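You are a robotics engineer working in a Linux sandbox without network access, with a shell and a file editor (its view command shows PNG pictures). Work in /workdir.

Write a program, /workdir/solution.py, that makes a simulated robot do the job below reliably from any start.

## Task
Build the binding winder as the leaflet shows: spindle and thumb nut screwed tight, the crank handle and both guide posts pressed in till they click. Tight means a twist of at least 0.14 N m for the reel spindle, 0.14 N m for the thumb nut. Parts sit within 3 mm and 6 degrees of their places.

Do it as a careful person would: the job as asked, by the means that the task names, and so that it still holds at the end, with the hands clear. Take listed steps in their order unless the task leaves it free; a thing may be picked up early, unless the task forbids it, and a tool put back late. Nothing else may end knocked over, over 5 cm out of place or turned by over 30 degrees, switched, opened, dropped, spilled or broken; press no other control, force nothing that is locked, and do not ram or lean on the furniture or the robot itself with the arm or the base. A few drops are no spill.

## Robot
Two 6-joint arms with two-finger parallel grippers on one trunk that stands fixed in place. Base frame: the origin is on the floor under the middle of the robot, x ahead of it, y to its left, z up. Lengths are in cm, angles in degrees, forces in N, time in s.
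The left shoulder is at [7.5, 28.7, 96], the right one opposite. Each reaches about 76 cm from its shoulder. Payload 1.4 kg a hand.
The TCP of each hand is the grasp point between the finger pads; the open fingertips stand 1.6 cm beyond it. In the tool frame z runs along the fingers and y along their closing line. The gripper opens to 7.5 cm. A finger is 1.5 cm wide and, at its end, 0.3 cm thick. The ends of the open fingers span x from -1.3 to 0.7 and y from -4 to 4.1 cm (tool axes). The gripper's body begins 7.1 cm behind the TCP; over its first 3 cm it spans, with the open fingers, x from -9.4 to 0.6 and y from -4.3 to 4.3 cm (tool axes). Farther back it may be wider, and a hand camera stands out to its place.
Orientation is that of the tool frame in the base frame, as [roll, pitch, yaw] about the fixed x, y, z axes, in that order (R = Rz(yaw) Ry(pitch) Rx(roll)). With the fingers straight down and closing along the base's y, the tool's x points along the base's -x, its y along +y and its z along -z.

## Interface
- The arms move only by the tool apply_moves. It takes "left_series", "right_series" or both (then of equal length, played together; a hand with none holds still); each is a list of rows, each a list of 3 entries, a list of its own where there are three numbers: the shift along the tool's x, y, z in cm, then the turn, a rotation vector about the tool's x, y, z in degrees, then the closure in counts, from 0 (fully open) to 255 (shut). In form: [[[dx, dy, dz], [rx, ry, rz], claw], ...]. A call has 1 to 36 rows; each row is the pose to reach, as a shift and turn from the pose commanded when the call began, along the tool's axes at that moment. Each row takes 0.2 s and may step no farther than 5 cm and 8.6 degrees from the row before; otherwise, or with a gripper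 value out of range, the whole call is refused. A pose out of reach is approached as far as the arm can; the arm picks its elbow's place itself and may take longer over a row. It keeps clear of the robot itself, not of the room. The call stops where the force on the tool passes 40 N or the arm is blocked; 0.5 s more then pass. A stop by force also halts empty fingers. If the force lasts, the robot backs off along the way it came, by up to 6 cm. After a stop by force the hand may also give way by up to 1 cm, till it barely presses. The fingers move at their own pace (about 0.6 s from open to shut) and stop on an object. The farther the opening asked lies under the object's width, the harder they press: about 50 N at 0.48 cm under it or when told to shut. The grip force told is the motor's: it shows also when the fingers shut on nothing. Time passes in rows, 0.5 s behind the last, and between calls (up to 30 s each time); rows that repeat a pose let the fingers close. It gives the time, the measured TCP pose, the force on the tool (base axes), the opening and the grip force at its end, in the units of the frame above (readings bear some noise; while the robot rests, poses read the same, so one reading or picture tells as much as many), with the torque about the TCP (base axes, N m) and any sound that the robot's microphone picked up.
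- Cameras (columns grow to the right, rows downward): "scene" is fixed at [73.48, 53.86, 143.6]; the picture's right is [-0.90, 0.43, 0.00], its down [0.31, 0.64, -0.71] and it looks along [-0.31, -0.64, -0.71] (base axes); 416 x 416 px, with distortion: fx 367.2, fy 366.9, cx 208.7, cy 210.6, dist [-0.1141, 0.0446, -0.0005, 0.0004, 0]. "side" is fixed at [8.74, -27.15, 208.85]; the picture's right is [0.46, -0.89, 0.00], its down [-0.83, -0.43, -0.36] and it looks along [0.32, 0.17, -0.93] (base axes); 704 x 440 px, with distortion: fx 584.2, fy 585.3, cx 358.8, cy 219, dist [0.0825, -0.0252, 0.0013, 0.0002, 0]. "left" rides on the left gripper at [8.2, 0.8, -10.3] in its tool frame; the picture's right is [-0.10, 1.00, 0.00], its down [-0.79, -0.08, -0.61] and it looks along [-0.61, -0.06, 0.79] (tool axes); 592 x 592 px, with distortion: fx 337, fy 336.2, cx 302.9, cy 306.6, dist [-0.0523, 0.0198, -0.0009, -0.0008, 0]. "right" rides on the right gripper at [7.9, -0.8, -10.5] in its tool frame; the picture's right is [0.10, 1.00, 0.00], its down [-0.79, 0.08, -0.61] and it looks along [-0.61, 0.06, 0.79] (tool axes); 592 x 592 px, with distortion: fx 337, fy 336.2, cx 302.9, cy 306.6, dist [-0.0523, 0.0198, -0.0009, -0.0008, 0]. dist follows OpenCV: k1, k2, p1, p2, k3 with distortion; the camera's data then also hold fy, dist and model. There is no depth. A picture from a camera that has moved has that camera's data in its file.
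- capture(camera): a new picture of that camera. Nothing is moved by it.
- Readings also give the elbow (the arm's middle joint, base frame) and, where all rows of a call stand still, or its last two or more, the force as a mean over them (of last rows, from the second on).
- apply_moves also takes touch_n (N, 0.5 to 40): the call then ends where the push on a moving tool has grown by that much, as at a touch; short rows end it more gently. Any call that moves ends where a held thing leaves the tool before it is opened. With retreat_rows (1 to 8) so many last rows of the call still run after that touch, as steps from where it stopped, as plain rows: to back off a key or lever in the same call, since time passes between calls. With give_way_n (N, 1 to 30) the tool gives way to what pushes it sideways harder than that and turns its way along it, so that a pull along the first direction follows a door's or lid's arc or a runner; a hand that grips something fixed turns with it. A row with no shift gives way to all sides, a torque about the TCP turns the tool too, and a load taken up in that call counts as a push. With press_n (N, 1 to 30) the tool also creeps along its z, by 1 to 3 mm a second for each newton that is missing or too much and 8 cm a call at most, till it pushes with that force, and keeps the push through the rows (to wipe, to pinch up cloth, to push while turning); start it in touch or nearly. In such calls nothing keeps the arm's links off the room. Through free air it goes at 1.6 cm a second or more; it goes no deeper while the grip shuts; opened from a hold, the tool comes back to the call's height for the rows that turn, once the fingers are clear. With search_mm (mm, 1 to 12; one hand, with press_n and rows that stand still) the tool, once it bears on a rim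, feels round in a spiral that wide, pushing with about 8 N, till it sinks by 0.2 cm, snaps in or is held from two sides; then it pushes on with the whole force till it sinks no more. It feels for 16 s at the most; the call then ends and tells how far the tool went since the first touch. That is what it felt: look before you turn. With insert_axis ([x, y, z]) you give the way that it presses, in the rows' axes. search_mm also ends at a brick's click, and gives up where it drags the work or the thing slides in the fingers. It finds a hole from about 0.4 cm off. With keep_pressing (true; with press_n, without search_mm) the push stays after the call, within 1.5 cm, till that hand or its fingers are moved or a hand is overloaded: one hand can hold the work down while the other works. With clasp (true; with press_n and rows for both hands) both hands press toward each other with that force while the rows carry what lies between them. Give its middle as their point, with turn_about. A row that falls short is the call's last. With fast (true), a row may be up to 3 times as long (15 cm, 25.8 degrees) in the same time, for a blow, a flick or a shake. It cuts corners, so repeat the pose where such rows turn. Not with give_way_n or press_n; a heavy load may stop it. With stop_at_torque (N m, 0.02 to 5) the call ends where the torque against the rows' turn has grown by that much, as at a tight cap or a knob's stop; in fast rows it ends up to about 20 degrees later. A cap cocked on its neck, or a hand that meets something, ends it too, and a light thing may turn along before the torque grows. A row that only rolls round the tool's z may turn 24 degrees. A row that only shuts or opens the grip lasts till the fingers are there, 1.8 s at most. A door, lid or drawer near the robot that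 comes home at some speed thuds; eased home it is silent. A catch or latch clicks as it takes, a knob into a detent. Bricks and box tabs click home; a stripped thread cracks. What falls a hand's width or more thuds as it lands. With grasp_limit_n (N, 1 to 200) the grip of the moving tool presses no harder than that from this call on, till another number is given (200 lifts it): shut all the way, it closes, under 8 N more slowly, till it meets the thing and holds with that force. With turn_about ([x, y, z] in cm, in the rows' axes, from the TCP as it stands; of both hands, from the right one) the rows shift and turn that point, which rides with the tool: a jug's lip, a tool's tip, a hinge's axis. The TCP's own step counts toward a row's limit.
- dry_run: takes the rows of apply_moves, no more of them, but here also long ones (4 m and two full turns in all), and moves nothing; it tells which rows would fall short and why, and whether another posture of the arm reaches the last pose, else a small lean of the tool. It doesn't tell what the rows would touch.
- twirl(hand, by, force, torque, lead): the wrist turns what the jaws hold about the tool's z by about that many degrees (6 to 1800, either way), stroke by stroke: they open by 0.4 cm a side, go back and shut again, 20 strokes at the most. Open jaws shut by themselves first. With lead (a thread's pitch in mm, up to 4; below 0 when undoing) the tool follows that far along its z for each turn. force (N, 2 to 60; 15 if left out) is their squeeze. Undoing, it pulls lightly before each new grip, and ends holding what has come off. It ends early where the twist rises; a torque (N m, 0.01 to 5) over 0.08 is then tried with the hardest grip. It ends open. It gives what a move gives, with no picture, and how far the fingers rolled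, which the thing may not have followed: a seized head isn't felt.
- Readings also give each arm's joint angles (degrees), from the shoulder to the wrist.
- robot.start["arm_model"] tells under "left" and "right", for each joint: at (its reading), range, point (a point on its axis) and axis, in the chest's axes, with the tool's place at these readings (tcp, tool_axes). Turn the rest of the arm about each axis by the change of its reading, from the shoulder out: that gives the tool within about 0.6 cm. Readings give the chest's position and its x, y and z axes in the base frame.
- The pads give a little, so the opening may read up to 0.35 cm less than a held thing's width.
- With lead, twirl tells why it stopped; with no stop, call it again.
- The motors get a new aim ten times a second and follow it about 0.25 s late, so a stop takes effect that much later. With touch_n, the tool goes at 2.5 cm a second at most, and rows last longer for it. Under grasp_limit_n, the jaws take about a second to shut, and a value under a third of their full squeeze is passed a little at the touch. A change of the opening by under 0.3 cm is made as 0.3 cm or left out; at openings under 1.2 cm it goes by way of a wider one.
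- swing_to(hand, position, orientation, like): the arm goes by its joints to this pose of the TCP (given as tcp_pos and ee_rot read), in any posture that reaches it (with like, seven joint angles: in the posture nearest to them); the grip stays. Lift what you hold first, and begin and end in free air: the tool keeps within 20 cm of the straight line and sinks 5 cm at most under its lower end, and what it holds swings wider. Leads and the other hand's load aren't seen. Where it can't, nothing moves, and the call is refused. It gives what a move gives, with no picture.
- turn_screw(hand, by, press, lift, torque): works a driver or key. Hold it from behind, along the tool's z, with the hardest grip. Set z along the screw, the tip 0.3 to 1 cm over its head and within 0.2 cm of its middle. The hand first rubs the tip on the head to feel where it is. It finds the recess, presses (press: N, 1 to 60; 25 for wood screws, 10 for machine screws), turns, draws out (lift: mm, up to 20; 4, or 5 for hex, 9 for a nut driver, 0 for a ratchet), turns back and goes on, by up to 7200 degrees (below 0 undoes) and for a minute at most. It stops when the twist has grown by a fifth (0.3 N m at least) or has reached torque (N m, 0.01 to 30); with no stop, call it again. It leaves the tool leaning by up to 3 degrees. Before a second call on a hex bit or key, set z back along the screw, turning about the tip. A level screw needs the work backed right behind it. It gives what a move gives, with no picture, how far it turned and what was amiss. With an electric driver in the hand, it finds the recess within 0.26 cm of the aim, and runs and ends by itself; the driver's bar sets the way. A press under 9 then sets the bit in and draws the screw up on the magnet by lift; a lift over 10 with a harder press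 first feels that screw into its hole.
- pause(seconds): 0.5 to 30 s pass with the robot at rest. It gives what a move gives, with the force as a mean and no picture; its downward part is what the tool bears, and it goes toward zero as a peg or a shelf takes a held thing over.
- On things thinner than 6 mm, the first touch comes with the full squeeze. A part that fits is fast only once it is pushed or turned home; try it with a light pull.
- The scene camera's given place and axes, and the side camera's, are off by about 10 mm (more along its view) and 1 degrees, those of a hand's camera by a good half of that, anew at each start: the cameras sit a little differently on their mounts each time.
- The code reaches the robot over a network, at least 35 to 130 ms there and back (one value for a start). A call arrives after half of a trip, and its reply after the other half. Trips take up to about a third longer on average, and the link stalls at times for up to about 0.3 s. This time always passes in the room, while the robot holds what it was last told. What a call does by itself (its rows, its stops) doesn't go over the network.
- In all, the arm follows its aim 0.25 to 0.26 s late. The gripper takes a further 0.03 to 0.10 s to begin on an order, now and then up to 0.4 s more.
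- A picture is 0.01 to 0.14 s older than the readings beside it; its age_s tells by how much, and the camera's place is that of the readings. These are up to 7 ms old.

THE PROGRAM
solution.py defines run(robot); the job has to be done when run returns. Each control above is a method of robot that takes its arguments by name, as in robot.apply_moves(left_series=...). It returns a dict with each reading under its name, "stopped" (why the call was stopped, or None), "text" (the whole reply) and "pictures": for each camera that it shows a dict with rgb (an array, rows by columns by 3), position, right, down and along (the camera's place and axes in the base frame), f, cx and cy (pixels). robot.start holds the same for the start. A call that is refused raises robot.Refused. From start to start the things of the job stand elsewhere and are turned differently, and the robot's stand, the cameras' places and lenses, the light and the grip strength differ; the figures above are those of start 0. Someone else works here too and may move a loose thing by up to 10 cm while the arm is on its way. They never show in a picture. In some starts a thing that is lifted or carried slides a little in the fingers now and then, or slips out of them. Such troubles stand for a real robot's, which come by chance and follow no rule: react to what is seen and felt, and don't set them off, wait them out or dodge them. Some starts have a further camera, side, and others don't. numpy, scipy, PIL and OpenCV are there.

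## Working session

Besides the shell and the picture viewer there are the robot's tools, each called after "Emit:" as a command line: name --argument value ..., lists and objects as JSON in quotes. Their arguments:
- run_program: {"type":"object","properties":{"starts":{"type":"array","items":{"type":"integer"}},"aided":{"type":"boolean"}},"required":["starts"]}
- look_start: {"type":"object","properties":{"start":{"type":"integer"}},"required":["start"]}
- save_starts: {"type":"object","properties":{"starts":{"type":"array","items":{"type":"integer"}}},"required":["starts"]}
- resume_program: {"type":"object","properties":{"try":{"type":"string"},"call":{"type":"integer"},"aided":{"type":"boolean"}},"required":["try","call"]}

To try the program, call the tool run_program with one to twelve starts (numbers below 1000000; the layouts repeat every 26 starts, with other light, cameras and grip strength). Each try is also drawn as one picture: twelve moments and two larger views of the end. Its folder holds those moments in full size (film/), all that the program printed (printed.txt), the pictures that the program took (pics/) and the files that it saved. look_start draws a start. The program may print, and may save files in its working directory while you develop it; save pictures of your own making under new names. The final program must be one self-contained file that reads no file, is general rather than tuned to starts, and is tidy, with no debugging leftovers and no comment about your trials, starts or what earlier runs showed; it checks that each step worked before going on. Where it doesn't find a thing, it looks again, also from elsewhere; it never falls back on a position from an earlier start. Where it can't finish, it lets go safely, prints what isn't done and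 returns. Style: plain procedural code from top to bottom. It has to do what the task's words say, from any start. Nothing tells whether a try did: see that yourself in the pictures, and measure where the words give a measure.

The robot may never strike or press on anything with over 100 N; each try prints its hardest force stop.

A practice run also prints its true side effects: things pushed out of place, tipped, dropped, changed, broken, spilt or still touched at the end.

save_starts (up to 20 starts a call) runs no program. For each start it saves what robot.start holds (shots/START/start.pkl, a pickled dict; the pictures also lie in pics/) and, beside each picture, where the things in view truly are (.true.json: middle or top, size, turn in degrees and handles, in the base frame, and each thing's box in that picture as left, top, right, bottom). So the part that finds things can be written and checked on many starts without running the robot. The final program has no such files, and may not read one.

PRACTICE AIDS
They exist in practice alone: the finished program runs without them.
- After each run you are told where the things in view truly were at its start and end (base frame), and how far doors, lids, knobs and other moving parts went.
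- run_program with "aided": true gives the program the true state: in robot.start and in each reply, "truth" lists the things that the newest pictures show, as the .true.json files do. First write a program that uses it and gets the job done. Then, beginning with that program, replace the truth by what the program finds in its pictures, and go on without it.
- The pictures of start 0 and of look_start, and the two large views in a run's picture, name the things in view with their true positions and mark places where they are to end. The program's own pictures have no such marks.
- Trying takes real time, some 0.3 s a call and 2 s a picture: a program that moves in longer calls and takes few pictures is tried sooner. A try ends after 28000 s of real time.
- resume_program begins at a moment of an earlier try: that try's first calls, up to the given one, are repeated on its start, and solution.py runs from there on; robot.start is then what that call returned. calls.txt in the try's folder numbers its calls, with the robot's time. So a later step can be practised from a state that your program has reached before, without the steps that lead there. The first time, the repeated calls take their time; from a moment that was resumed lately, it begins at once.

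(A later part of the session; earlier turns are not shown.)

```bash
cd /workdir; cat src/h_plan.py
```

```text
# ---------------------------------------------------------------- places and holds

# The leaflet's steps. For each part: what it goes on and where it sits on that; then, as heights over that seat,
# where it first meets what it goes on, the rims that it has to pass, and where it comes to rest under its own weight.
STEPS = {"spindle": SimpleNamespace(on="base", at=STUD, meets=1.4, rims=[1.35], rests=.75),
         "spacer": SimpleNamespace(on="spindle", at=1.95 * UP, meets=10.1, rims=[10.05, 8.85], rests=0),
         "teal": SimpleNamespace(on="spindle", at=2.85 * UP, meets=9.2, rims=[9.15, 7.95], rests=0),
         "roll": SimpleNamespace(on="spindle", at=3.2 * UP, meets=8.85, rims=[1.25], rests=0),
         "cream": SimpleNamespace(on="spindle", at=8.2 * UP, meets=3.9, rims=[3.8, 2.6], rests=0),
         "nut": SimpleNamespace(on="spindle", at=10.75 * UP, meets=1.25, rims=[1.25], rests=.8),
         "crank": SimpleNamespace(on="cream", at=SOCKET - .75 * UP, meets=.75, rims=[.72], rests=.2),
         "post1": SimpleNamespace(on="base", at=POST_HOLES[0] - 1.2 * UP, meets=1.2, rims=[1.2], rests=.2),
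         "post2": SimpleNamespace(on="base", at=POST_HOLES[1] - 1.2 * UP, meets=1.2, rims=[1.2], rests=.2)}
THREADED, PRESSED, FLAT = ("spindle", "nut"), ("crank", "post1", "post2"), ("spacer", "teal", "cream", "nut")
HOVER = 2.2
RAKE_GAP, RAKE_STROKE = .4, 4.5

# Where a part may be gripped: its width there, the height on its axis, and what speaks against it.
# For flat parts, the height is that of the face which the fingertips must stay above.
GRIPS = {"spindle": [(1.2, 4, 0), (1.2, 6.5, .2), (1.2, 9.3, .6), (3.6, 1.15, 1)], "roll": [(5.6, 3.6, 0), (5.6, 4.8, .5)],
         "crank": [(1.8, 2.4, 0)], "post": [(1.4, 9.3, 0), (1.4, 6.5, .3)],
         "spacer": [(4, 0, 0)], "teal": [(3.1, .33, 0)], "cream": [(2.8, 1.16, 0)], "nut": [(2.95, .15, 0)]}
# For things that can lie: the slope of the axis from upright, and the place on it that stays at a known height.
LYING = {"spindle": (98, .9, 1.88), "crank": (84.5, 2.3, .85), "post": (90, 6, .7), "roll": (90, 2.9, 2.8), "nut": (90, 1, 1.45)}


def lying(name, yaw):
    """A thing lying on a level top, its axis toward yaw, its stoutest place over the origin."""
    slope, along, height = LYING[name.rstrip("12")]
    return pose(height * UP, spin(2, yaw) @ spin(1, slope)) @ pose(-along * UP)


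def seat_of(name):
    return world.things[STEPS[name].on] @ pose(STEPS[name].at)


def goals_for(name):
    """Where a part may be let go: (pose, the rise needed over it, cost). A ring may slide down the last of the spindle alone."""
    step = STEPS[name]
    drops = [step.rests] if step.rests else [d for d in (0, 1, 2, 3, 4.5) if d < step.meets - 2]
    return [(shifted(seat_of(name), d * UP), step.meets + HOVER - d, .6 * (d - drops[0])) for d in drops]


def holds_on(name, elbow_room):
    """The ways to grip a part, each with its tool poses all round the part's axis, in the part's frame."""
    found, form = [], form_of(name)
    for width, height, cost in GRIPS[name.rstrip("12")]:
        for pitch in np.arange(-10 if name == "cream" else -35, 63, 2.5) if name in FLAT else np.arange(-150, 151, 5.0):
            lean = np.radians(pitch)
            level = height + (name in FLAT) * (.2 + .55 * (np.cos(lean) + abs(np.sin(lean))))
            hold = SimpleNamespace(width=width, opening=min(7.5, width + 2 * elbow_room), height=level, across=True,
                                   cost=cost + (pitch / 90) ** 2, poses=pose(level * UP, tool_axes(AZIMUTHS, pitch)) @ pose(-PAD))
            points = carry(inv(hold.poses[0]), form.skin)
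            depth = [(carry(inv(T), points) @ body.planes[:, :3].T + body.planes[:, 3]).max(1).min()
                     for T, body in hand_bodies(np.eye(4), hold.opening)]
            if min(depth[:4]) > .08 and min(depth[4:]) > .5:
                found.append(hold)
    for hold in found[::2] if name == "nut" else ():
        found.append(SimpleNamespace(**{**vars(hold), "height": 1.6 - hold.height, "poses": pose(1.6 * UP, spin(0, 180)) @ hold.poses}))
    for turn in (90, -90) if name in ("crank", "roll") else ():
        found.append(SimpleNamespace(width=form.top, opening=min(7.5, form.top + 2 * elbow_room), height=form.top / 2, across=False,
                                     cost=4, poses=pose(form.top / 2 * UP, spin(2, AZIMUTHS) @ spin(0, turn)) @ pose(-PAD)))
    return found


def pose_costs(hand, poses, gap, ground, rise, spare=0.0):
    """How awkward it is to have the tool at these poses and to rise from them; infinite where it can't be done."""
    q, room = joints_for(hand, poses)
    room = np.minimum(room, joints_for(hand, pose(rise * way_off(poses)) @ poses)[1])
    cost = strain(q, room - spare) + (poses[..., 2, 1] / .25) ** 2
    cost += 4 * ((poses[..., 0, 3] < 42) & (SIDE[hand] * poses[..., 1, 3] < -24))
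    for T in world.arm[hand].shunned:
        cost += 3 * ((norm(poses[..., :3, 3] - T[:3, 3]) < 5) & ((poses[..., :3, :3] * T[:3, :3]).sum((-1, -2)) > 2.8))
    k = np.nonzero(cost < 12)
    if len(k[0]):
        points = hand_skin(gap)
        comfort = np.clip(.25 + .15 * (norm(points[:, [0, 2]] - [0, 1.5]) - .6), .25, 1.5)
        ease = np.minimum((clearance(ground, carry(poses[k], points)) / comfort).min(-1), clearance(ground, link_skin(hand, q[k])).min(-1))
        hidden = clearance(ground, carry(poses[k], SIGHT_LINE)).min(-1) < 0
        cost[k] += np.where(ease > .28, 6 * (1 - np.minimum(ease, 1)) ** 2 + 1.5 * hidden, np.inf)
    return np.where(cost < 12, cost, np.inf)


def hold_costs(holds, stops, ground):
    """For each hand, hold, stop and azimuth: the cost of holding a part there. A stop is (pose, rise, cost)."""
    table = np.zeros((2, len(holds), len(stops), len(AZIMUTHS)))
    for gap in {hold.opening for hold in holds}:
        k = [i for i, hold in enumerate(holds) if hold.opening == gap]
        poses, own = np.array([holds[i].poses for i in k]), np.array([holds[i].cost for i in k])
        for h, hand in enumerate(HANDS):
            for s, (T, rise, cost) in enumerate(stops):
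                table[h, k, s] = pose_costs(hand, T @ poses, gap, ground, rise, .7) + cost + own[:, None] / 2
    return table


def free_spots(name, ground, askew=False):
    """Stops at which a part can be put down on the mat for a new grip: standing, lying or, with askew, leaning as it does now."""
    spots, R = [], place_of(name)[:3, :3]
    ahead, aside = (a.ravel() for a in np.meshgrid(np.arange(-14, 15, 2.0), np.arange(-34, 35, 2.0)))
    points = np.column_stack([ahead + world.mat[0], aside + world.mat[1], 0 * ahead + MAT_Z])
    starts = [] if name in PRESSED else [pose()]
    if askew:
        starts = [pose(-(form_of(name).rough @ R[2]).min() * UP, spin(2, yaw) @ R) for yaw in range(0, 360, 30)]
    elif name in LYING and tilt(R) > 30 or name in PRESSED:
        starts += [lying(name, yaw) for yaw in range(0, 360, 30)]
    for start in starts:
        footprint = carry(start, form_of(name).skin)[:, :2] + points[:, None, :2]
        on_mat = (np.abs(footprint - world.mat) < MAT_HALF - 2).all((1, 2))
        free = points[on_mat & (ground[map_cells(footprint)][..., -1] < MAT_Z + .01).all(1)]
        for wish in ((40, 0), (50, 0), (42, 22), (42, -20), (52, 24), (50, -24)) if len(free) else ():
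            T = shifted(start, free[np.argmin(norm(free[:, :2] - wish))])
            spots += [T] * all(np.abs(T - other).max() > .1 for other in spots)
    return [(T, 3, 0) for T in spots]


def best_move(name, holds, aims, ground, goals, later):
    """The first pick and place on the best way to one of the goals, by way of the mat where one grip won't do.

    The aims tell how far askew and how much too high the fingers may come. With later, the ground as it will be
    in the part's turn, the first move has to end on the mat."""
    place = world.things[name]
    pivot = carry(place, holds[0].height * UP)
    starts = [(shifted(turned(place, pivot, skew * UP), high * UP), 3, abs(skew) / 15 + 4 * high) for skew, high in aims]
    start = hold_costs(holds, starts, ground).reshape(2, len(holds), -1)
    end = hold_costs(holds, goals, ground if later is None else later).min((2, 3))
    stops, total = goals, start.min(2) + end + (0 if later is None else np.inf)
    if total.min() > 9 and np.isfinite(start.min()):
        both = ground if later is None else np.maximum(ground, later)
        spots = free_spots(name, both)
        each = hold_costs(holds, spots, both).min(3)
        flat = each.reshape(end.size, len(spots))
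        onward = (flat + end.reshape(-1, 1)).min(0) + 6
        onward = np.minimum(onward, ((flat[:, :, None] + flat[:, None]).min(0) + onward + 6).min(1, initial=np.inf))
        by_mat = start.min(2) + (each + onward).min(2, initial=np.inf)
        if by_mat.min() < total.min():
            stops, total = [(T, rise, cost) for (T, rise, _), cost in zip(spots, onward) if np.isfinite(cost)], by_mat
    h, i = np.unravel_index(total.argmin(), total.shape)
    s, a = divmod(start[h, i].argmin(), len(AZIMUTHS))
    return SimpleNamespace(hand=HANDS[h], hold=holds[i], pick=inv(place) @ starts[s][0] @ holds[i].poses[a],
                           stops=stops, final=stops is goals, cost=total.min())


def plan_move(name, goals, later=None):
    """The best move. Where room is short the fingers open less or grip higher; the crank they can also swing round as they shut."""
    ways = [(0, .8, [(0, 0)]), (3, .4, [(0, 0), (0, .33)])]
    ways += [(5, 1.3, [(skew, high) for skew in (-40, -20, 20, 40) for high in (0, .33)])] * (name == "crank")
    best, ground = None, relief(name)
    for penalty, elbow_room, aims in ways:
        if best is None or best.cost > penalty + 11:
            plan = best_move(name, holds_on(name, elbow_room), aims, ground, goals, later)
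            plan.cost += penalty
            best = plan if best is None or plan.cost < best.cost else best
    return best


def plan_ahead(name):
    """A move to make now, if the steps before a part's own would shut it in; otherwise None."""
    present = world.things
    world.things = dict(present)
    for earlier in list(STEPS)[:list(STEPS).index(name)]:
        world.things[earlier] = seat_of(earlier)
    goals, later = goals_for(name), relief(name)
    waiting = plan_move(name, goals).cost
    world.things = present
    plan = plan_move(name, goals, later) if waiting > 12 else None
    return plan if plan and plan.cost + 2 < waiting else None


def plan_place(hand, stops):
    """The best of the stops for the part as it really lies in the hand, and the tool's pose there; None if none will do."""
    arm = world.arm[hand]
    if not stops:
        return None
    poses = np.array([T @ pose(R=spin(2, AZIMUTHS)) @ inv(arm.grip) for T, _, _ in stops])
    ground = relief()
    costs = np.array([pose_costs(hand, each, arm.hold.opening, ground, rise) + cost for each, (_, rise, cost) in zip(poses, stops)])
    if not np.isfinite(costs).any():
        return None
    s, a = np.unravel_index(costs.argmin(), costs.shape)
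    return stops[s][0], poses[s, a]


def plan_rake(name):
    """The hand, the tool pose behind a part and the level way along which the fingertips pull it to where it can be gripped."""
    T, ground, with_part = world.things[name], relief(name), relief()
    points, holds, best = carry(T, form_of(name).rough), holds_on(name, .8), (np.inf, None)
    bottom, axes = points[:, 2].min(), tool_axes(*np.meshgrid(AZIMUTHS, np.arange(0, 61, 5.0)))
    poses = pose([*carry(T, form_of(name).weight)[:2], bottom + .4], axes) @ pose((-.55, 0, -1.55))
    for way in circle(1, 0, count=16):
        if max(ground[map_cells(points + far * way)][:, 0].max() for far in (1.5, 3, 4.5)) > bottom + .3:
            continue
        gripping = hold_costs(holds, [(shifted(T, far * way + .33 * UP), 3, far) for far in (3, 6)], ground).min()
        for hand, behind in product(HANDS, np.arange(1.5, 4.6, .5)) if np.isfinite(gripping) else ():
            starts = shifted(poses, -behind * way)
            cost = gripping + behind + np.max([pose_costs(hand, shifted(starts, far * way), RAKE_GAP, ground if far else with_part, 3)
                                               for far in np.linspace(0, RAKE_STROKE, 4)], axis=0)
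            if cost.min() < best[0]:
                best = cost.min(), (hand, starts[np.unravel_index(cost.argmin(), cost.shape)], way)
    if best[1] is None:
        raise Trouble("no hand gets at the " + name)
    return best[1]


def plan_strokes(name, angle, widest):
    """The hand, the hold and the first tool pose of an easy clockwise stroke, as long as can be up to angle."""
    T, holds = world.things[name], holds_on(name, .8)
    table = hold_costs(holds, [(T, 1, 0)], relief(name))[:, :, 0, ::-1]
    table += np.array([5 * widest * (hold.width < 2) for hold in holds])[:, None]
    best = (-np.inf, None)
    for h, i, a in zip(*np.nonzero(np.isfinite(table))):
        costs = np.roll(table[h, i], -a)[:min(20, int(angle / 10) + 2)]
        steps = np.arange(len(costs))
        worth = (10 * steps / (1 + steps / 25) - 8 * np.maximum.accumulate(costs))[1:]
        if worth.max() > best[0]:
            best = (worth.max(), SimpleNamespace(hand=HANDS[h], hold=holds[i], tool=T @ holds[i].poses[-1 - a], by=10.0 * (1 + worth.argmax())))
    if best[1] is None:
        raise Trouble("no hand can turn the " + name)
    return best[1]
```

```bash
cd /workdir; cat src/a_head.py src/b_arm.py
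```

```text
"""Builds the binding winder: spindle, spacer, flanges, roll, nut, crank handle and guide posts.

Lengths are in cm, angles in degrees. The grid of the cutting mat is the reference for everything:
each hand picture is located on it, which also calibrates the arm that carries the camera.
"""
from contextlib import suppress
from itertools import product
from types import SimpleNamespace

import cv2
import numpy as np
from scipy.ndimage import binary_fill_holes, gaussian_filter
from scipy.optimize import least_squares
from scipy.spatial import ConvexHull, cKDTree
from scipy.spatial.transform import Rotation

HANDS = ("left", "right")
OTHER = {"left": "right", "right": "left"}
SIDE = {"left": 1, "right": -1}
UP = np.array([0.0, 0.0, 1.0])
MAT_Z = 74.3
MAT_HALF = np.array([18.5, 38.0])
CELL = 2.54

world = SimpleNamespace()


class Trouble(Exception):
    """A step did not work."""


# ---------------------------------------------------------------- poses

def spin(axis, angle):
    """Rotation matrices about the x, y or z axis."""
    a = np.radians(np.asarray(angle, float))
    R = np.zeros(a.shape + (3, 3))
    i, j = (axis + 1) % 3, (axis + 2) % 3
    R[..., axis, axis] = 1
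    R[..., i, i] = R[..., j, j] = np.cos(a)
    R[..., j, i] = np.sin(a)
    R[..., i, j] = -np.sin(a)
    return R


def rot(vector):
    return Rotation.from_rotvec(np.asarray(vector, float), degrees=True).as_matrix()


def rotvec(R):
    return Rotation.from_matrix(R).as_rotvec(degrees=True)


def pose(p=(0, 0, 0), R=np.eye(3)):
    p, R = np.asarray(p, float), np.asarray(R, float)
    T = np.zeros(np.broadcast_shapes(p.shape[:-1], R.shape[:-2]) + (4, 4))
    T[..., :3, :3], T[..., :3, 3], T[..., 3, 3] = R, p, 1
    return T


def inv(T):
    return np.linalg.inv(T)


def carry(T, points):
    return np.asarray(points, float) @ np.swapaxes(T[..., :3, :3], -1, -2) + (T[:3, 3] if T.ndim == 2 else T[..., None, :3, 3])


def shifted(T, by):
    return pose(by) @ T


def nudged(T, d):
    """T turned about its own origin by d[:3] and shifted by d[3:], both in world axes."""
    return pose(T[..., :3, 3] + d[..., 3:], rot(d[..., :3]) @ T[..., :3, :3])


def gap_between(A, B):
    """The nudge that takes B to A."""
    turn = A[..., :3, :3] @ np.swapaxes(B[..., :3, :3], -1, -2)
    return np.concatenate([rotvec(turn.reshape(-1, 3, 3)).reshape(turn.shape[:-1]), A[..., :3, 3] - B[..., :3, 3]], -1)


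def turned(T, point, vector):
    return pose(point, rot(vector)) @ pose(-np.asarray(point, float)) @ T


def norm(v):
    return np.linalg.norm(v, axis=-1)


def unit(v):
    return v / np.maximum(norm(v), 1e-9)[..., None]


def wrap(angle):
    return (angle + 180) % 360 - 180


def heading(v):
    return np.degrees(np.arctan2(v[..., 1], v[..., 0]))


def tilt(T):
    return np.degrees(np.arccos(np.clip(T[2, 2], -1, 1)))


def tool_axes(azimuth, pitch):
    """Fingers leaning by pitch from straight down toward azimuth, closing along a level line."""
    return spin(2, azimuth) @ spin(1, 180 - np.asarray(pitch, float))


# ---------------------------------------------------------------- the arms

# The error model of an arm: joint offsets, sag per N m, play, shoulder mount, camera mount.
ERROR_MEAN = np.array([0, 0, 0, 0, 0, 0, 0, .05, .05, .5, .55, .03, -.16, -.06, -.03, -.04, -.1, -.1,
                       0, -.8, 0, 0, 0, -.3, 0, 0, 0, 0, 0, 0])
ERROR_SPREAD = np.array([.01, .6, 1, 2.5, 1.2, 2.5, .001, .02, .06, .12, .15, .03, .03, .02, .02, .02, .03, .03,
                         .5, .6, 1.2, 2, 2, .5, .7, .7, .7, .6, .6, .6])
JOINT_NOISE = np.array([.07, .04, .04, .06, .07, .07])
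LAG_MEAN = np.array([1, 1, 1, 1, 1, 1, 0, 0, -.15, 0, 0, 0, 0, -.01, 0, -.4, -.85, 0, .4])
LAG_SPREAD = np.array([.2, .1, .15, .15, .15, .2, .05, .15, .15, .15, .1, .1, 0, .02, .02, .3, .3, 0, .4])
RIPPLE = np.array([.12, .16, .26, .22, .14, .17])
STIFFNESS = np.radians([80, 80, 80, 10, 10, 10])


def shoulder(hand):
    return np.array([6.0, 30.0 * SIDE[hand], 96.0])


def chain(hand, q):
    """Tool poses, points on the joints' axes and those axes, for joint angles q."""
    q = np.asarray(q, float)
    A = spin(2, q[..., 0])
    B = A @ spin(1, q[..., 1])
    C = B @ spin(1, q[..., 2] - 90)
    D = C @ spin(1, q[..., 3])
    E = D @ spin(2, q[..., 4])
    R = E @ spin(0, q[..., 5]) @ spin(1, 90)
    top = shoulder(hand) + 2 * A[..., 0]
    elbow = top + 26.4 * B[..., 2]
    wrist = elbow + C @ [24.5, 0, 6]
    neck = wrist + 7.4 * D[..., 0]
    points = np.stack([top - 2 * A[..., 0], top, elbow, wrist, neck, neck], -2)
    axes = np.stack([A[..., 2], A[..., 1], A[..., 1], A[..., 1], D[..., 2], E[..., 0]], -2)
    return pose(neck + R @ [4.4, 0, 16.635], R), points, axes


def solve(hand, T):
    """Joint angles for tool poses, and how many degrees are left to the nearest limit."""
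    R = T[..., :3, :3]
    w = T[..., :3, 3] - R @ [4.4, 0, 16.635] - shoulder(hand)
    q1 = heading(w)
    M = spin(2, -q1) @ R
    z, x = M[..., 2], M[..., 0]
    dip = np.arctan2(-z[..., 2], z[..., 0])
    dip = np.where(dip < -np.pi / 2, dip + 2 * np.pi, dip)
    out, high = norm(w[..., :2]) - 2 - 7.4 * np.cos(dip), w[..., 2] + 7.4 * np.sin(dip)
    span = np.hypot(out, high)
    bend = np.arccos(np.clip((span ** 2 - 26.4 ** 2 - 25.224 ** 2) / (2 * 26.4 * 25.224), -1, 1))
    q2 = np.degrees(np.arctan2(out, high) - np.arctan2(25.224 * np.sin(bend), 26.4 + 25.224 * np.cos(bend)))
    q3 = np.degrees(bend) + 13.76
    x0 = np.stack([-np.sin(dip), 0 * dip, -np.cos(dip)], -1)
    roll = np.arctan2((x * np.cross(z, x0)).sum(-1), (x * x0).sum(-1))
    q = np.stack([q1, q2, q3, np.degrees(dip) + 90 - q2 - q3, np.degrees(np.arcsin(np.clip(z[..., 1], -1, 1))), np.degrees(roll)], -1)
    room = np.min([(51.5 - span) * 5, 165 - q3, 88 - abs(q[..., 3]), 75 - abs(q[..., 4]), 118 - abs(q[..., 5]), 100 - abs(q1), q2 + 45], axis=0)
    return q, room


def jacobian(hand, q, point=None):
    """Turn (degrees) and shift (cm) of a point on the tool per degree of each joint."""
    T, points, axes = chain(hand, q)
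    point = T[:3, 3] if point is None else point
    return np.vstack([axes.T, np.radians(np.cross(axes, point - points)).T])


def weight_torques(hand, q):
    """Roughly what gravity asks of each joint, in N m."""
    T, points, axes = chain(hand, q)
    hand_mass = T[..., :3, 3] - T[..., :3, :3] @ [2.4, 0, 7.6]
    places = np.stack([points[..., 2, :], points[..., 3, :], hand_mass], -2)
    beyond = np.array([[0, 0, 0], [1.2, 1.1, 1], [0, 1.1, 1], [0, 0, 1], [0, 0, 1], [0, 0, 1]])
    levers = beyond @ places - beyond.sum(1)[:, None] * points
    return -0.098 * (np.cross(levers, UP) * axes).sum(-1)


def true_tool(hand, q, side, x):
    """Where the tool really is at joint readings q, with the play taken up to that side."""
    T = chain(hand, q + x[..., :6] + x[..., 6:12] * weight_torques(hand, q) + x[..., 12:18] * side)[0]
    return shoulder_error(hand, x) @ T


def shoulder_error(hand, x):
    return pose(shoulder(hand) + x[..., 21:24], rot(x[..., 18:21])) @ pose(-shoulder(hand))


def camera_mount(hand, x):
    return nudged(world.arm[hand].mount, x[..., 24:30])


def joints_for(hand, T):
    """The joint readings at which the tool really is at T, and the room left to the limits."""
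    x = world.arm[hand].error
    q, room = solve(hand, inv(shoulder_error(hand, x)) @ T)
    q = q - x[:6] - x[6:12] * weight_torques(hand, q)
    return q, np.minimum(room, np.minimum(118 - abs(q[..., 5]), 88 - abs(q[..., 3])))


def tool(hand):
    arm = world.arm[hand]
    return true_tool(hand, arm.q + arm.slack, arm.side, arm.error)


def read_pose(reply, hand):
    return pose(reply[hand + "_tcp_pos"], Rotation.from_euler("xyz", reply[hand + "_ee_rot"], degrees=True).as_matrix())


def read_joints(reply, hand):
    """The joint readings, sharpened by the finer reading of the tool's place."""
    q = (np.array(reply[hand + "_joint angles"])[[0, 1, 3, 4, 5, 6]] - [0, 0, 0, 0, 90, 0])
    q = q * [-SIDE[hand], 1, 1, 1, SIDE[hand], -SIDE[hand]]
    weight = 1 / np.array([.035] * 3 + [.006] * 3)
    A = np.vstack([jacobian(hand, q) * weight[:, None], np.eye(6) / .03])
    b = np.r_[gap_between(read_pose(reply, hand), chain(hand, q)[0]) * weight, np.zeros(6)]
    return q + np.linalg.lstsq(A, b, rcond=None)[0]


def take_readings(reply):
    for hand, arm in world.arm.items():
        if hand + "_tcp_pos" in reply:
            q = read_joints(reply, hand)
            arm.side = np.clip(arm.side + (q - arm.q) / .17, -1, 1)
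            arm.slack = arm.slack * np.exp(-np.abs(q - arm.q) / [1, 6, 6, 6, 1, 1])
            arm.q, arm.gap = q, reply[hand + "_finger_gap"]
            arm.force = np.array(reply[hand + "_force"])
    world.reply = reply


def wake(robot):
    world.robot, world.arm, world.arms_apart = robot, {}, 5.8
    for hand in HANDS:
        T, q = read_pose(robot.start, hand), read_joints(robot.start, hand)
        world.arm[hand] = SimpleNamespace(
            q=q, aim=q.copy(), side=np.zeros(6), slack=np.zeros(6), lead=np.zeros(6),
            lag=LAG_MEAN.copy(), lag_spread=np.diag(LAG_SPREAD ** 2), opening=7.5, held=None, hold=None, grip=None,
            error=ERROR_MEAN.copy(), spread=np.diag(ERROR_SPREAD ** 2), sights=[], shunned=[],
            mount=inv(T) @ make_view(robot.start["pictures"][hand]).T)
    take_readings(robot.start)


def push_terms(hand, q, point=None):
    """By how much each joint's aim must lie ahead per N of push at a point of the tool."""
    return np.degrees(jacobian(hand, q, point)[3:].T) / 100 / STIFFNESS[:, None]


def lag_terms(hand, q, lead):
    """What makes the joints trail their aims: friction, bias, the arm's weight and that of the held part."""
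    load = weight_torques(hand, q)
    friction = np.array([.31, .5, 1, .72, .63, .7]) + np.array([0, .085, 0, .15, .4, 0]) * np.abs(load)
    return np.column_stack([np.diag(lead * friction), np.eye(6), np.diag(load), push_terms(hand, q)[:, 2] * (world.arm[hand].held is not None)])


def learn_lag(hand, sliding):
    arm = world.arm[hand]
    H = lag_terms(hand, arm.q, arm.lead)[sliding]
    arm.lag_spread = arm.lag_spread + np.diag((LAG_SPREAD / 12) ** 2)
    gain = arm.lag_spread @ H.T @ np.linalg.inv(H @ arm.lag_spread @ H.T + np.diag(RIPPLE[sliding] ** 2))
    arm.lag = arm.lag + gain @ np.clip((arm.aim - arm.q)[sliding] - H @ arm.lag, -1, 1)
    arm.lag_spread = arm.lag_spread - gain @ H @ arm.lag_spread


def rest(hand):
    """Sets the arm's aim to where it is, which leaves no doubt about the aim."""
    arm = world.arm[hand]
    arm.aim, arm.lead, T = arm.q, np.zeros(6), chain(hand, arm.q)[0]
    with suppress(world.robot.Refused):
        take_readings(world.robot.swing_to(hand=hand, position=T[:3, 3].tolist(), like=world.reply[hand + "_joint angles"],
                                           orientation=Rotation.from_matrix(T[:3, :3]).as_euler("xyz", degrees=True).tolist()))


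def check_grips():
    """Notices when a part has slid to its thin end, or out of the fingers. If it has fallen, it is expected on the mat below."""
    for arm in world.arm.values():
        if arm.held and arm.gap < min(.85, arm.hold.width - .3):
            name, T = arm.held, place_of(arm.held)
            thin_end = next((cone for cone in form_of(name).cones if abs(2 * cone[0] - arm.gap) < .17), None)
            if thin_end is None:
                world.things[name], arm.held = shifted(T, (MAT_Z - T[2, 3]) * UP), None
                raise Trouble("the " + name + " slipped out of the fingers")
            arm.hold = SimpleNamespace(**{**vars(arm.hold), "width": 2 * thin_end[0], "height": np.mean(thin_end[2:4])})
            arm.grip = arm.grip @ pose((carry(inv(arm.grip), PAD)[2] - arm.hold.height) * UP)
            raise Trouble("the " + name + " slid to its thin end")


def send(hand, aims, openings, **options):
    """Plays joint aims, one per row."""
    arm = world.arm[hand]
    path, gaps = [arm.aim], [arm.opening]
    for aim, opening in zip(aims, np.broadcast_to(openings, len(aims))):
        step = gap_between(chain(hand, aim)[0], chain(hand, path[-1])[0])
        count = int(max(norm(step[:3]) / 7.5, norm(step[3:]) / 4.3)) + 1
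        path += list(np.linspace(path[-1], aim, count + 1)[1:])
        gaps += [opening] * count
    for first in range(1, len(path), 36):
        T = inv(chain(hand, arm.aim)[0]) @ chain(hand, path[first:first + 36])[0]
        rows = [[t[:3, 3].tolist(), rotvec(t[:3, :3]).tolist(), int(round(255 - 34 * np.clip(gap, 0, 7.5)))]
                for t, gap in zip(T, gaps[first:])]
        reply = world.robot.apply_moves(**{hand + "_series": rows}, **options)
        arm.aim, arm.opening = path[first + len(rows) - 1], gaps[first + len(rows) - 1]
        take_readings(reply)
        if "snap" in str(reply.get("heard")) and arm.held:
            world.clicked.add(arm.held)
        short = "out of reach" in reply["text"]
        crowded = "meet the other arm" in reply["text"]
        world.arms_apart += 1.5 * (crowded and world.arms_apart < 7)
        world.halted = reply["stopped"]
        if reply["stopped"]:
            world.arm[OTHER[hand]].aim = world.arm[OTHER[hand]].q
        if reply["stopped"] or short:
            note("STOP", hand, reply["stopped"] or [v for k, v in reply.items() if "out of reach" in k], arm.gap)
            rest(hand)
        check_grips()
        if crowded and arm.held and not world.arm[OTHER[hand]].held:
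            park(OTHER[hand])
        if reply["stopped"] or short:
            return False
    return True


def aims_for(hand, path, push=None):
    """Aims for a path of joint readings: ahead by the lag, and by what a push (N) needs."""
    arm, aims = world.arm[hand], []
    before = arm.q
    for q, force in zip(path, np.broadcast_to(0.0 if push is None else push, (len(path), 3))):
        arm.lead = np.clip(arm.lead * np.where(np.abs(q - before) > 1e-4, 1, .5) + (q - before) / .05, -1, 1)
        aims.append(q + lag_terms(hand, q, arm.lead) @ arm.lag + push_terms(hand, q) @ force)
        before = q
    return np.array(aims)


def drive(hand, path, opening=None, push=None):
    """Follows joint readings, one per row."""
    arm = world.arm[hand]
    start, side = arm.q, arm.side
    for step in np.diff(np.vstack([start, path]), axis=0):
        side = np.clip(side + step / .17, -1, 1)
    done = send(hand, aims_for(hand, path, push), arm.opening if opening is None else opening)
    arm.side = np.where(np.abs(path - start).max(0) > 1, side, arm.side)
    if done and push is None:
        learn_lag(hand, (np.abs(arm.lead) == 1) & (((arm.q - start) * arm.lead > .15) | ((path[-1] - arm.q) * arm.lead > 0)))
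    return done


def paced(hand, path, speed, ease=True):
    """The joint path in rows of at most speed cm, slowing down toward its end."""
    path = np.asarray(path)
    T = chain(hand, path)[0]
    steps = gap_between(T[1:], T[:-1])
    length = np.r_[0, np.cumsum(np.max([norm(steps[:, 3:]), norm(steps[:, :3]) / 2, np.abs(np.diff(path, axis=0)).max(1) / 2.5], axis=0) + 1e-9)]
    marks, step = [length[-1]], min(speed, .12) if ease else speed
    while marks[-1] - step > .3 * step:
        marks.append(marks[-1] - step)
        step = min(speed, step * 1.5, max(.6, .6 * marks[-1]))
    return np.column_stack([np.interp(marks[::-1], length, column) for column in path.T])


def line(A, B):
    """Poses along the straight way from A to B."""
    d = gap_between(B, A)
    count = int(max(norm(d[3:]), norm(d[:3]) / 3)) + 2
    return nudged(A, np.linspace(0, 1, count + 1)[:, None] * d)


def joint_path(hand, poses):
    """Joint readings along tool poses, starting from the present ones and allowing for the play."""
    arm = world.arm[hand]
    path, room = joints_for(hand, np.asarray(poses))
    if room[1:].min() < min(0, room[0]) - .2:
        raise Trouble("out of reach")
    side = arm.side
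    for i in range(1, len(path)):
        side = np.clip(side + (path[i] - path[i - 1] + (arm.error[12:18] * side + arm.slack) * -(i > 1)) / .17, -1, 1)
        path[i] -= arm.error[12:18] * side + arm.slack
    path[0] = arm.q
    return path


def glide(hand, goal, speed):
    """Takes the tool straight to a pose."""
    for _ in range(2):
        drive(hand, paced(hand, joint_path(hand, line(tool(hand), goal)), speed))
        if world.halted:
            break
        if norm(tool(hand)[:3, 3] - goal[:3, 3]) < 1.5:
            return
    raise Trouble("the " + hand + " hand is held back")


def set_fingers(hand, opening, force=None, rows=2):
    options = {} if force is None else {"grasp_limit_n": force}
    return send(hand, [world.arm[hand].aim] * rows, opening, **options)


def sinking(hand, point):
    """The way a point on the tool goes per cm that the shoulder alone lowers it, and the degrees that takes."""
    way = jacobian(hand, world.arm[hand].q, point)[3:, 1]
    return way / -way[2], -1 / way[2]


def home_in(hand, goal, point, tolerance=.05, high=0.0, height_tolerance=.2):
    """Brings the tool near a pose by small moves of few joints; what counts most is where the given point of it is sideways.

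    With high, it stops that far above, such that the shoulder alone will lower it onto the pose."""
    arm, local = world.arm[hand], carry(inv(goal), point)
    for attempt in range(12):
        here = carry(tool(hand), local)
        down = sinking(hand, here)[0]
        W = np.diag(1 / np.array([1.0, 1.0, 2.5, tolerance, tolerance, height_tolerance]))
        W[3:5, 5] = down[:2] / tolerance * (high > 0)
        miss = W @ np.r_[gap_between(goal, tool(hand))[:3], point - high * down - here]
        if max(norm(miss[:2]), abs(miss[2]), norm(miss[3:5]), abs(miss[5])) < 1 + attempt / 12:
            return
        J, best = W @ jacobian(hand, arm.q, here), (np.inf, None)
        for choice in range(1, 64):
            moving = (choice >> np.arange(6)) & 1
            A = J * moving
            step = np.linalg.solve(A.T @ A + np.eye(6) * .3, A.T @ miss)
            best = min(best, (((miss - A @ step) ** 2).sum() + .3 * (step ** 2).sum() + ((.6 * A * RIPPLE) ** 2).sum(), step), key=lambda b: b[0])
        step = best[1]
        step = step - arm.error[12:18] * (np.sign(step) - arm.side) * (step != 0)
        drive(hand, arm.q + np.outer([.5, .85, 1], step))
        if world.halted:
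            break
    if world.halted or norm(miss[3:5]) * tolerance > .4:
        raise Trouble("the " + hand + " hand does not get to its place")
```

```bash
cd /workdir; cat src/i_act.py src/j_fit_on.py
```

```text
# ---------------------------------------------------------------- picking and putting down

def holder(name):
    return next((hand for hand in HANDS if world.arm[hand].held == name), None)


def approach(name, hand, grasp, hold):
    """Brings the open fingers near a grasp, which is given in the part's frame, and checks there that the part is still in place."""
    world.arm[hand].hold, world.trying = hold, (hand, world.things[name] @ grasp)
    park(OTHER[hand])
    travel(hand, joints_for(hand, above(hand, world.things[name] @ grasp, hold.opening))[0], hold.opening)
    view = look(hand)
    T, share = fit_pose(name, world.things[name], [view], [.3, .3, .5, .08, .08, .03])
    note("approach", name, share, view.located, gap_between(T, world.things[name]), view=view)
    if share < (.23 if world.doubted == name else .32) and exposure(name, T, [view]) > .15:
        world.doubted = name
        raise Trouble("the " + name + " is no longer where it was")
    return T


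def shut_on(name, hand, hold, force):
    set_fingers(hand, 0, force, 4)
    gap = world.arm[hand].gap
    if not -.4 < gap - hold.width < .25:
        note("badgap", name, gap)
        raise Trouble("the fingers did not get the " + name)


def seated_grip(grip, hold):
    """A part's pose in the tool frame, once the closing fingers have centred it."""
    point, axis = carry(grip, hold.height * UP), grip[:3, 2]
    level = unit(axis * [1, 0, 1]) if hold.across else axis
    return shifted(turned(grip, point, np.degrees(np.cross(axis, level))), (0, -point[1], 0))


def sight_held(hand, views, wary=False):
    """Measures how the part lies in the hand. It may have slid between the fingers, a little or all along its length.

    The small rings show too little of themselves for that: they are taken to lie as they were gripped, unless wary."""
    arm = world.arm[hand]
    name, height = arm.held, carry(inv(arm.grip), PAD)[2]
    pivot, axis, small = carry(arm.grip, height * UP), arm.grip[:3, 2], name in ("spacer", "nut")
    spread = [.15] * 3 + [.04] * 3 if small else [2.5, 3, 2.5, .3, .15, .3] if name == "crank" else [1, 3, 1, .3, .15, .3]

    def fit(start):
        grip, share = fit_pose(name, start, views, spread, hand, about=carry(inv(start), PAD)[2])
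        return grip, share * min(1, 1.3 * shown(grip) / max(shown(arm.grip), .01))

    def shown(grip):
        return sum(exposure(name, view.hands[hand][0] @ grip, [view]) for view in views)

    grip, share = fit(arm.grip)
    near = np.arange(-1.2, 1.3, .15), np.arange(-1.2, 1.3, .15), [0.0] if small else np.arange(-24, 25, 3.0)
    far = np.arange(height - form_of(name).top, height, .25), np.arange(-.6, .7, .3), np.arange(-90, 91, 5.0)
    searches = [(near, .15, .85, 1), (far, .3, max(enough(name), .45), .13)]
    for ranges, step, content, doubt in searches[:wary and len(views) > 1] if small else searches:
        along, across, turn = (a.ravel() for a in np.meshgrid(*ranges))
        slid = pose(pivot, spin(1, turn)) @ pose(np.outer(along, axis) + np.outer(across, np.cross(axis, [0, 1, 0])) - pivot) @ arm.grip
        scores = edge_scores(name, arm.grip, slid, views, step, hand) if share < content else None
        for _ in range(0 if scores is None else 4):
            k = scores.argmax()
            other, other_share = fit(slid[k])
            moved = gap_between(other, arm.grip)
            other_share -= min(doubt, .04 + (.1 * norm(carry(other, height * UP) - pivot) + .004 * norm(moved[:3])) / len(views) ** 2)
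            if other_share > share:
                grip, share = other, other_share
            scores[(np.hypot(along - along[k], across - across[k]) < 2.4 * step) & (np.abs(turn - turn[k]) < 47 * step)] = 0
    note("sight", name, 0.0, share, gap_between(grip, arm.grip), arm.gap, view=views)
    arm.grip = grip


def take(name, plan):
    """Grips a part as planned."""
    hand, arm = plan.hand, world.arm[plan.hand]
    note("plan", name, hand, 180 - tilt(plan.hold.poses[0]), plan.hold.height, plan.hold.opening, plan.final, plan.cost)
    T = approach(name, hand, plan.pick, plan.hold)
    grasp = T @ plan.pick
    glide(hand, shifted(grasp, .25 * way_off(grasp)), .5)
    world.clicked.discard(name)
    world.off_thread.discard(name)
    home_in(hand, grasp, carry(grasp, PAD), .15, height_tolerance=.1)
    note("at", name, gap_between(tool(hand), grasp))
    shut_on(name, hand, plan.hold, 200 if name in PRESSED else 45)
    arm.held, arm.grip = name, seated_grip(inv(tool(hand)) @ T, plan.hold)


def pick(name, plan):
    """Grips a part, lifts it and measures how it lies in the hand. Its weight is learnt anew."""
    hand, arm = plan.hand, world.arm[plan.hand]
    take(name, plan)
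    arm.lag[-1], arm.lag_spread[-1], arm.lag_spread[:, -1] = LAG_MEAN[-1], 0, np.diag(LAG_SPREAD ** 2)[-1]
    try:
        rise(hand)
    except Trouble:
        set_fingers(hand, plan.hold.opening, 200)
        arm.held = None
        raise
    sight_held(hand, [look(hand)])


def tool_for(hand, goal, near):
    """The tool pose that has the held part at goal, turned about the part's axis to be like the pose near."""
    T = goal @ inv(world.arm[hand].grip)
    M = goal[:3, :3].T @ near[:3, :3] @ T[:3, :3].T @ goal[:3, :3]
    return turned(T, goal[:3, 3], goal[:3, 2] * np.degrees(np.arctan2(M[1, 0] - M[0, 1], M[0, 0] + M[1, 1])))


def let_go(hand):
    arm = world.arm[hand]
    if arm.held:
        world.things[arm.held], arm.held = place_of(arm.held), None
    set_fingers(hand, arm.hold.opening, 200)
    rise(hand)


def put_down(hand, stops):
    """Sets the held part down at the best of the stops."""
    arm = world.arm[hand]
    name, level, askew = arm.held, free_spots(arm.held, relief()), free_spots(arm.held, relief(), askew=True)
    for spots, short in ((stops, .3), (level, .3), (level, 1.0), (askew, .3), (askew, 1.0), (askew, 2.0)):
        choice = plan_place(hand, [(shifted(T, short * UP), *more) for T, *more in spots])
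        if choice:
            break
    else:
        raise Trouble("no place to put the " + name + " down")
    goal, near = shifted(choice[0], -short * UP), choice[1]
    world.trying = hand, near
    travel(hand, joints_for(hand, above(hand, near, arm.gap))[0])
    sight_held(hand, [look(hand)])
    glide(hand, shifted(tool_for(hand, goal, near), (short - .35) * UP), .4)
    miss = middle_of(name, place_of(name)) - middle_of(name, goal)
    note("down", name, short, gap_between(tool(hand), tool_for(hand, goal, near)))
    let_go(hand)
    world.things[name] = shifted(goal, miss * [1, 1, 0])


def empty_hands(keep=None):
    for hand, arm in world.arm.items():
        if arm.held not in (None, keep):
            put_down(hand, [])


def rake(name):
    """Pulls a part that can't be gripped where it lies out into the open."""
    hand, start, way = plan_rake(name)
    note("rake", name, hand, 180 - tilt(start), heading(start[:3, 2]), way)
    world.trying = hand, start
    park(OTHER[hand])
    travel(hand, joints_for(hand, above(hand, start, RAKE_GAP))[0], RAKE_GAP)
    look(hand)
    glide(hand, start, .5)
    drive(hand, paced(hand, joint_path(hand, line(tool(hand), shifted(start, RAKE_STROKE * way))), .3))
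    world.things[name] = shifted(world.things[name], RAKE_STROKE / 2 * way)
    rise(hand)


def fetch(name):
    """Gets a part into a hand with a grip that suits its place. Returns the hand, where to let go, and the tool's pose there."""
    for _ in range(5):
        stops = []
        if not holder(name):
            plan = plan_move(name, goals_for(name))
            if not np.isfinite(plan.cost):
                rake(name)
                find(name)
                continue
            pick(name, plan)
            stops = [] if plan.final else plan.stops
        hand = holder(name)
        choice = None if stops else plan_place(hand, goals_for(name))
        if choice:
            return hand, *choice
        put_down(hand, stops)
        find(name)
    raise Trouble("no good grip on the " + name)


def bring_out(name):
    """Moves a part to an open place on the mat if the steps before its own would shut it in."""
    empty_hands()
    if name in world.things and plan_ahead(name):
        find(name)
        plan = plan_ahead(name)
        if plan:
            pick(name, plan)
            put_down(plan.hand, plan.stops)
            find(name)


# ---------------------------------------------------------------- fitting a part onto its place

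def offset(name):
    """How far a part is from its seat: sideways, in height and in tilt."""
    T, seat = place_of(name), seat_of(name)
    return norm(T[:2, 3] - seat[:2, 3]), T[2, 3] - seat[2, 3], tilt(T)


def is_on(name, height, width=.3):
    aside, over, slant = offset(name)
    return aside < width and -.4 < over < height and slant < 6


def follow_socket(views):
    """Refines where the socket is by its own edges; the flange turns at a touch."""
    angles = np.arange(-30, 30.1, .75)
    turns = world.things["cream"] @ pose(R=spin(2, angles))
    views = [view for view in views if view.T[2, 3] > turns[0, 2, 3] + 5]
    scores = edge_scores("socket", world.things["cream"], turns, views, .06) * (1 - np.abs(angles) / 120)
    T, share = fit_pose("socket", turns[scores.argmax()], views, [.01, .01, .01, .2, .2, .05], reaches=(3, 2, 2))
    note("carrier socket", share, angles[scores.argmax()], gap_between(T, turns[scores.argmax()])[3:])
    if share > .35:
        world.things["cream"] = T


def follow_seat(name, views):
    """Refines where the base is, and on it the part that carries this one."""
    T, share = fit_nearby("base", world.things["base"], views, [.01, .01, 1.5, .3, .3, .01], .8)
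    note("base", share, gap_between(T, world.things["base"]), [v.located for v in views])
    if share > .45:
        moved_to("base", T)
    elif exposure("base", T, views) > .3:
        find_in("base", views)
    carrier = STEPS[name].on
    if carrier != "base":
        world.things[carrier] = fit_pose(carrier, world.things[carrier], views, [.01, .01, .01, .06, .06, .01], reaches=(4, 3, 2, 2))[0]
    if name == "crank":
        follow_socket(views)


def inspect(name):
    """Looks at a part's place from both sides and finds the part on it, at whatever height. Tells whether it is there."""
    seat, views = seat_of(name), []
    points = carry(seat, np.outer([0, .5, 1], form_of(name).top * UP))
    for hand in free_hands(seat[:3, 3]):
        views += look_at(hand, points, [name, "spindle"], heading(seat[:3, 3] - shoulder(hand)), 30, 21)
    world.things[name] = seat
    follow_seat(name, views)
    seat, best, most = seat_of(name), None, .4
    for height in np.arange(0, STEPS[name].meets + .3, .35):
        T, share = fit_pose(name, shifted(seat, height * UP), views, [1, 1, .01, .06, .06, .3])
        if share > most:
            best, most = T, share + .03
        if most > .75 and height > 1:
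            break
    world.things[name] = shifted(seat, (MAT_Z - seat[2, 3]) * UP) if best is None else best
    if name == "cream" and best is not None:
        world.things[name] = settle_fit(name, best, views, .2)[0]
    note("inspect", name, most - .03, np.array(offset(name)), view=views)
    return best is not None


def lower(hand, seat, height, near, speed):
    """Takes the held part along the seat's axis to a height over the seat."""
    start = tool_for(hand, shifted(seat, offset(world.arm[hand].held)[1] * UP), near)
    poses = line(start, tool_for(hand, shifted(seat, height * UP), near))
    return drive(hand, paced(hand, joint_path(hand, poses), speed))


def stir(hand, seat, height, near, radius):
    """Circles the held part about the seat's axis, turning it to and fro while it bears down lightly."""
    phase = np.linspace(0, 4 * np.pi, 31)
    reach = radius * np.minimum(1, np.minimum(phase, phase[::-1]) / np.pi)
    circling = pose(np.column_stack([reach * np.cos(phase), reach * np.sin(phase), 0 * phase]))
    for angle in (5, 2, 0):
        poses = circling @ around(tool_for(hand, shifted(seat, height * UP), near), seat[:3, 3], angle * np.sin(.5 * phase))
        if joints_for(hand, poses)[1].min() > 0:
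            break
    return drive(hand, joint_path(hand, poses), push=-1.8 * UP)


def watch(name, hand, near, end):
    """Brings the other hand's camera beside the held part, clear of the way that part will go."""
    seat, T = seat_of(name), tool(hand)
    heights = np.linspace(end, STEPS[name].meets + HOVER, 5)
    claimed = joints_for(hand, np.array([tool_for(hand, shifted(seat, h * UP), near) for h in heights]))[0]
    points = carry(place_of(name), np.outer([0, -1, world.arm[hand].hold.height], UP))
    azimuth = heading(np.cross(T[:3, 1], UP)) + np.array([85, -85])
    return look_at(OTHER[hand], points, [name, "spindle", "base"], azimuth, 35, 17, claimed)


def pass_rim(name, hand, near, rim, end, watched):
    """Lowers the held part past a rim, feeling round for the opening if it catches. Tells whether it got past."""
    seat, deep = seat_of(name), max(rim - .6, end - .05)
    lower(hand, seat, deep, near, .25)
    for radius in (.1, None) if name == "crank" else (.1, .2, .3, None):
        if watched and name in (*THREADED, "crank"):
            sight_held(hand, [glance(hand), look(OTHER[hand])])
        note("rim", name, rim, radius, np.array(offset(name)), world.arm[hand].force)
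        if offset(name)[1] < (rim + deep) / 2:
            return True
        if radius:
            stir(hand, seat, rim - .25, near, radius)
    return False


def slide_down(name, hand, near, end):
    """Lowers a ring along the shaft in stages and works it loose where it jams. If it keeps jamming, it is left to fall."""
    jams = 0
    for height in np.linspace(offset(name)[1], end + .05, int((offset(name)[1] - end + 1.35) / 1.5) + 1)[1:]:
        lower(hand, seat_of(name), height, near, .5)
        while offset(name)[1] > height + .55:
            jams += 1
            note("jam", name, height, np.array(offset(name)), world.arm[hand].force)
            stuck = offset(name)[1]
            lower(hand, seat_of(name), stuck + .3, near, .3)
            if jams == 3:
                return
            stir(hand, seat_of(name), stuck - .2, near, .15)
            lower(hand, seat_of(name), height, near, .3)


def slide_on(name, hand, goal, near):
    """Lines the held part up over its place by two cameras, and lowers it till it is where it may be let go."""
    step, end = STEPS[name], goal[2, 3] - seat_of(name)[2, 3]
    world.trying = hand, near
    park(OTHER[hand])
    travel(hand, joints_for(hand, tool_for(hand, shifted(seat_of(name), (step.meets + HOVER) * UP), near))[0])
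    sight_held(hand, [look(hand)])
    glide(hand, tool_for(hand, shifted(seat_of(name), (step.meets + .9) * UP), near), .4)
    for attempt in range(5):
        views = [look(hand)]
        views += watch(name, hand, near, end)
        sight_held(hand, views, wary=attempt > 0)
        follow_seat(name, views)
        mouth = shifted(seat_of(name), step.meets * UP + (attempt > 1) * circle(.12, 0, count=3)[attempt % 3])
        home_in(hand, tool_for(hand, mouth, near), mouth[:3, 3], .05, .35)
        note("home", name, np.array(offset(name)))
        if all(pass_rim(name, hand, near, rim, end, len(views) > 1) for rim in step.rims if rim > end):
            return slide_down(name, hand, near, end)
        lower(hand, seat_of(name), step.meets + .9, near, .4)
    put_down(hand, [])
    raise Trouble("the " + name + " does not go on")


def press_home(name, hand):
    """Pushes the held part straight down in ever firmer pulses till it clicks."""
    arm, pulse = world.arm[hand], np.r_[np.linspace(.15, 1, 7), 1, 1, 1, np.linspace(.8, 0, 5)]
    for force in (17, 23, 30):
        q, arm.lead = arm.q, np.zeros(6)
        pushing = np.outer(force * pulse, push_terms(hand, q, seat_of(name)[:3, 3])[:, 2])
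        send(hand, q + lag_terms(hand, q, arm.lead) @ arm.lag - pushing, arm.opening)
        note("press", name, force, world.clicked, np.array(offset(name)))
        if name in world.clicked or world.halted or offset(name)[0] > .6:
            break
    if name == "crank":
        axis = world.things["spindle"][:3, 3]
        world.things["cream"] = around(world.things["cream"], axis, heading(place_of(name)[:3, 3] - axis) - heading(seat_of(name)[:3, 3] - axis))
```

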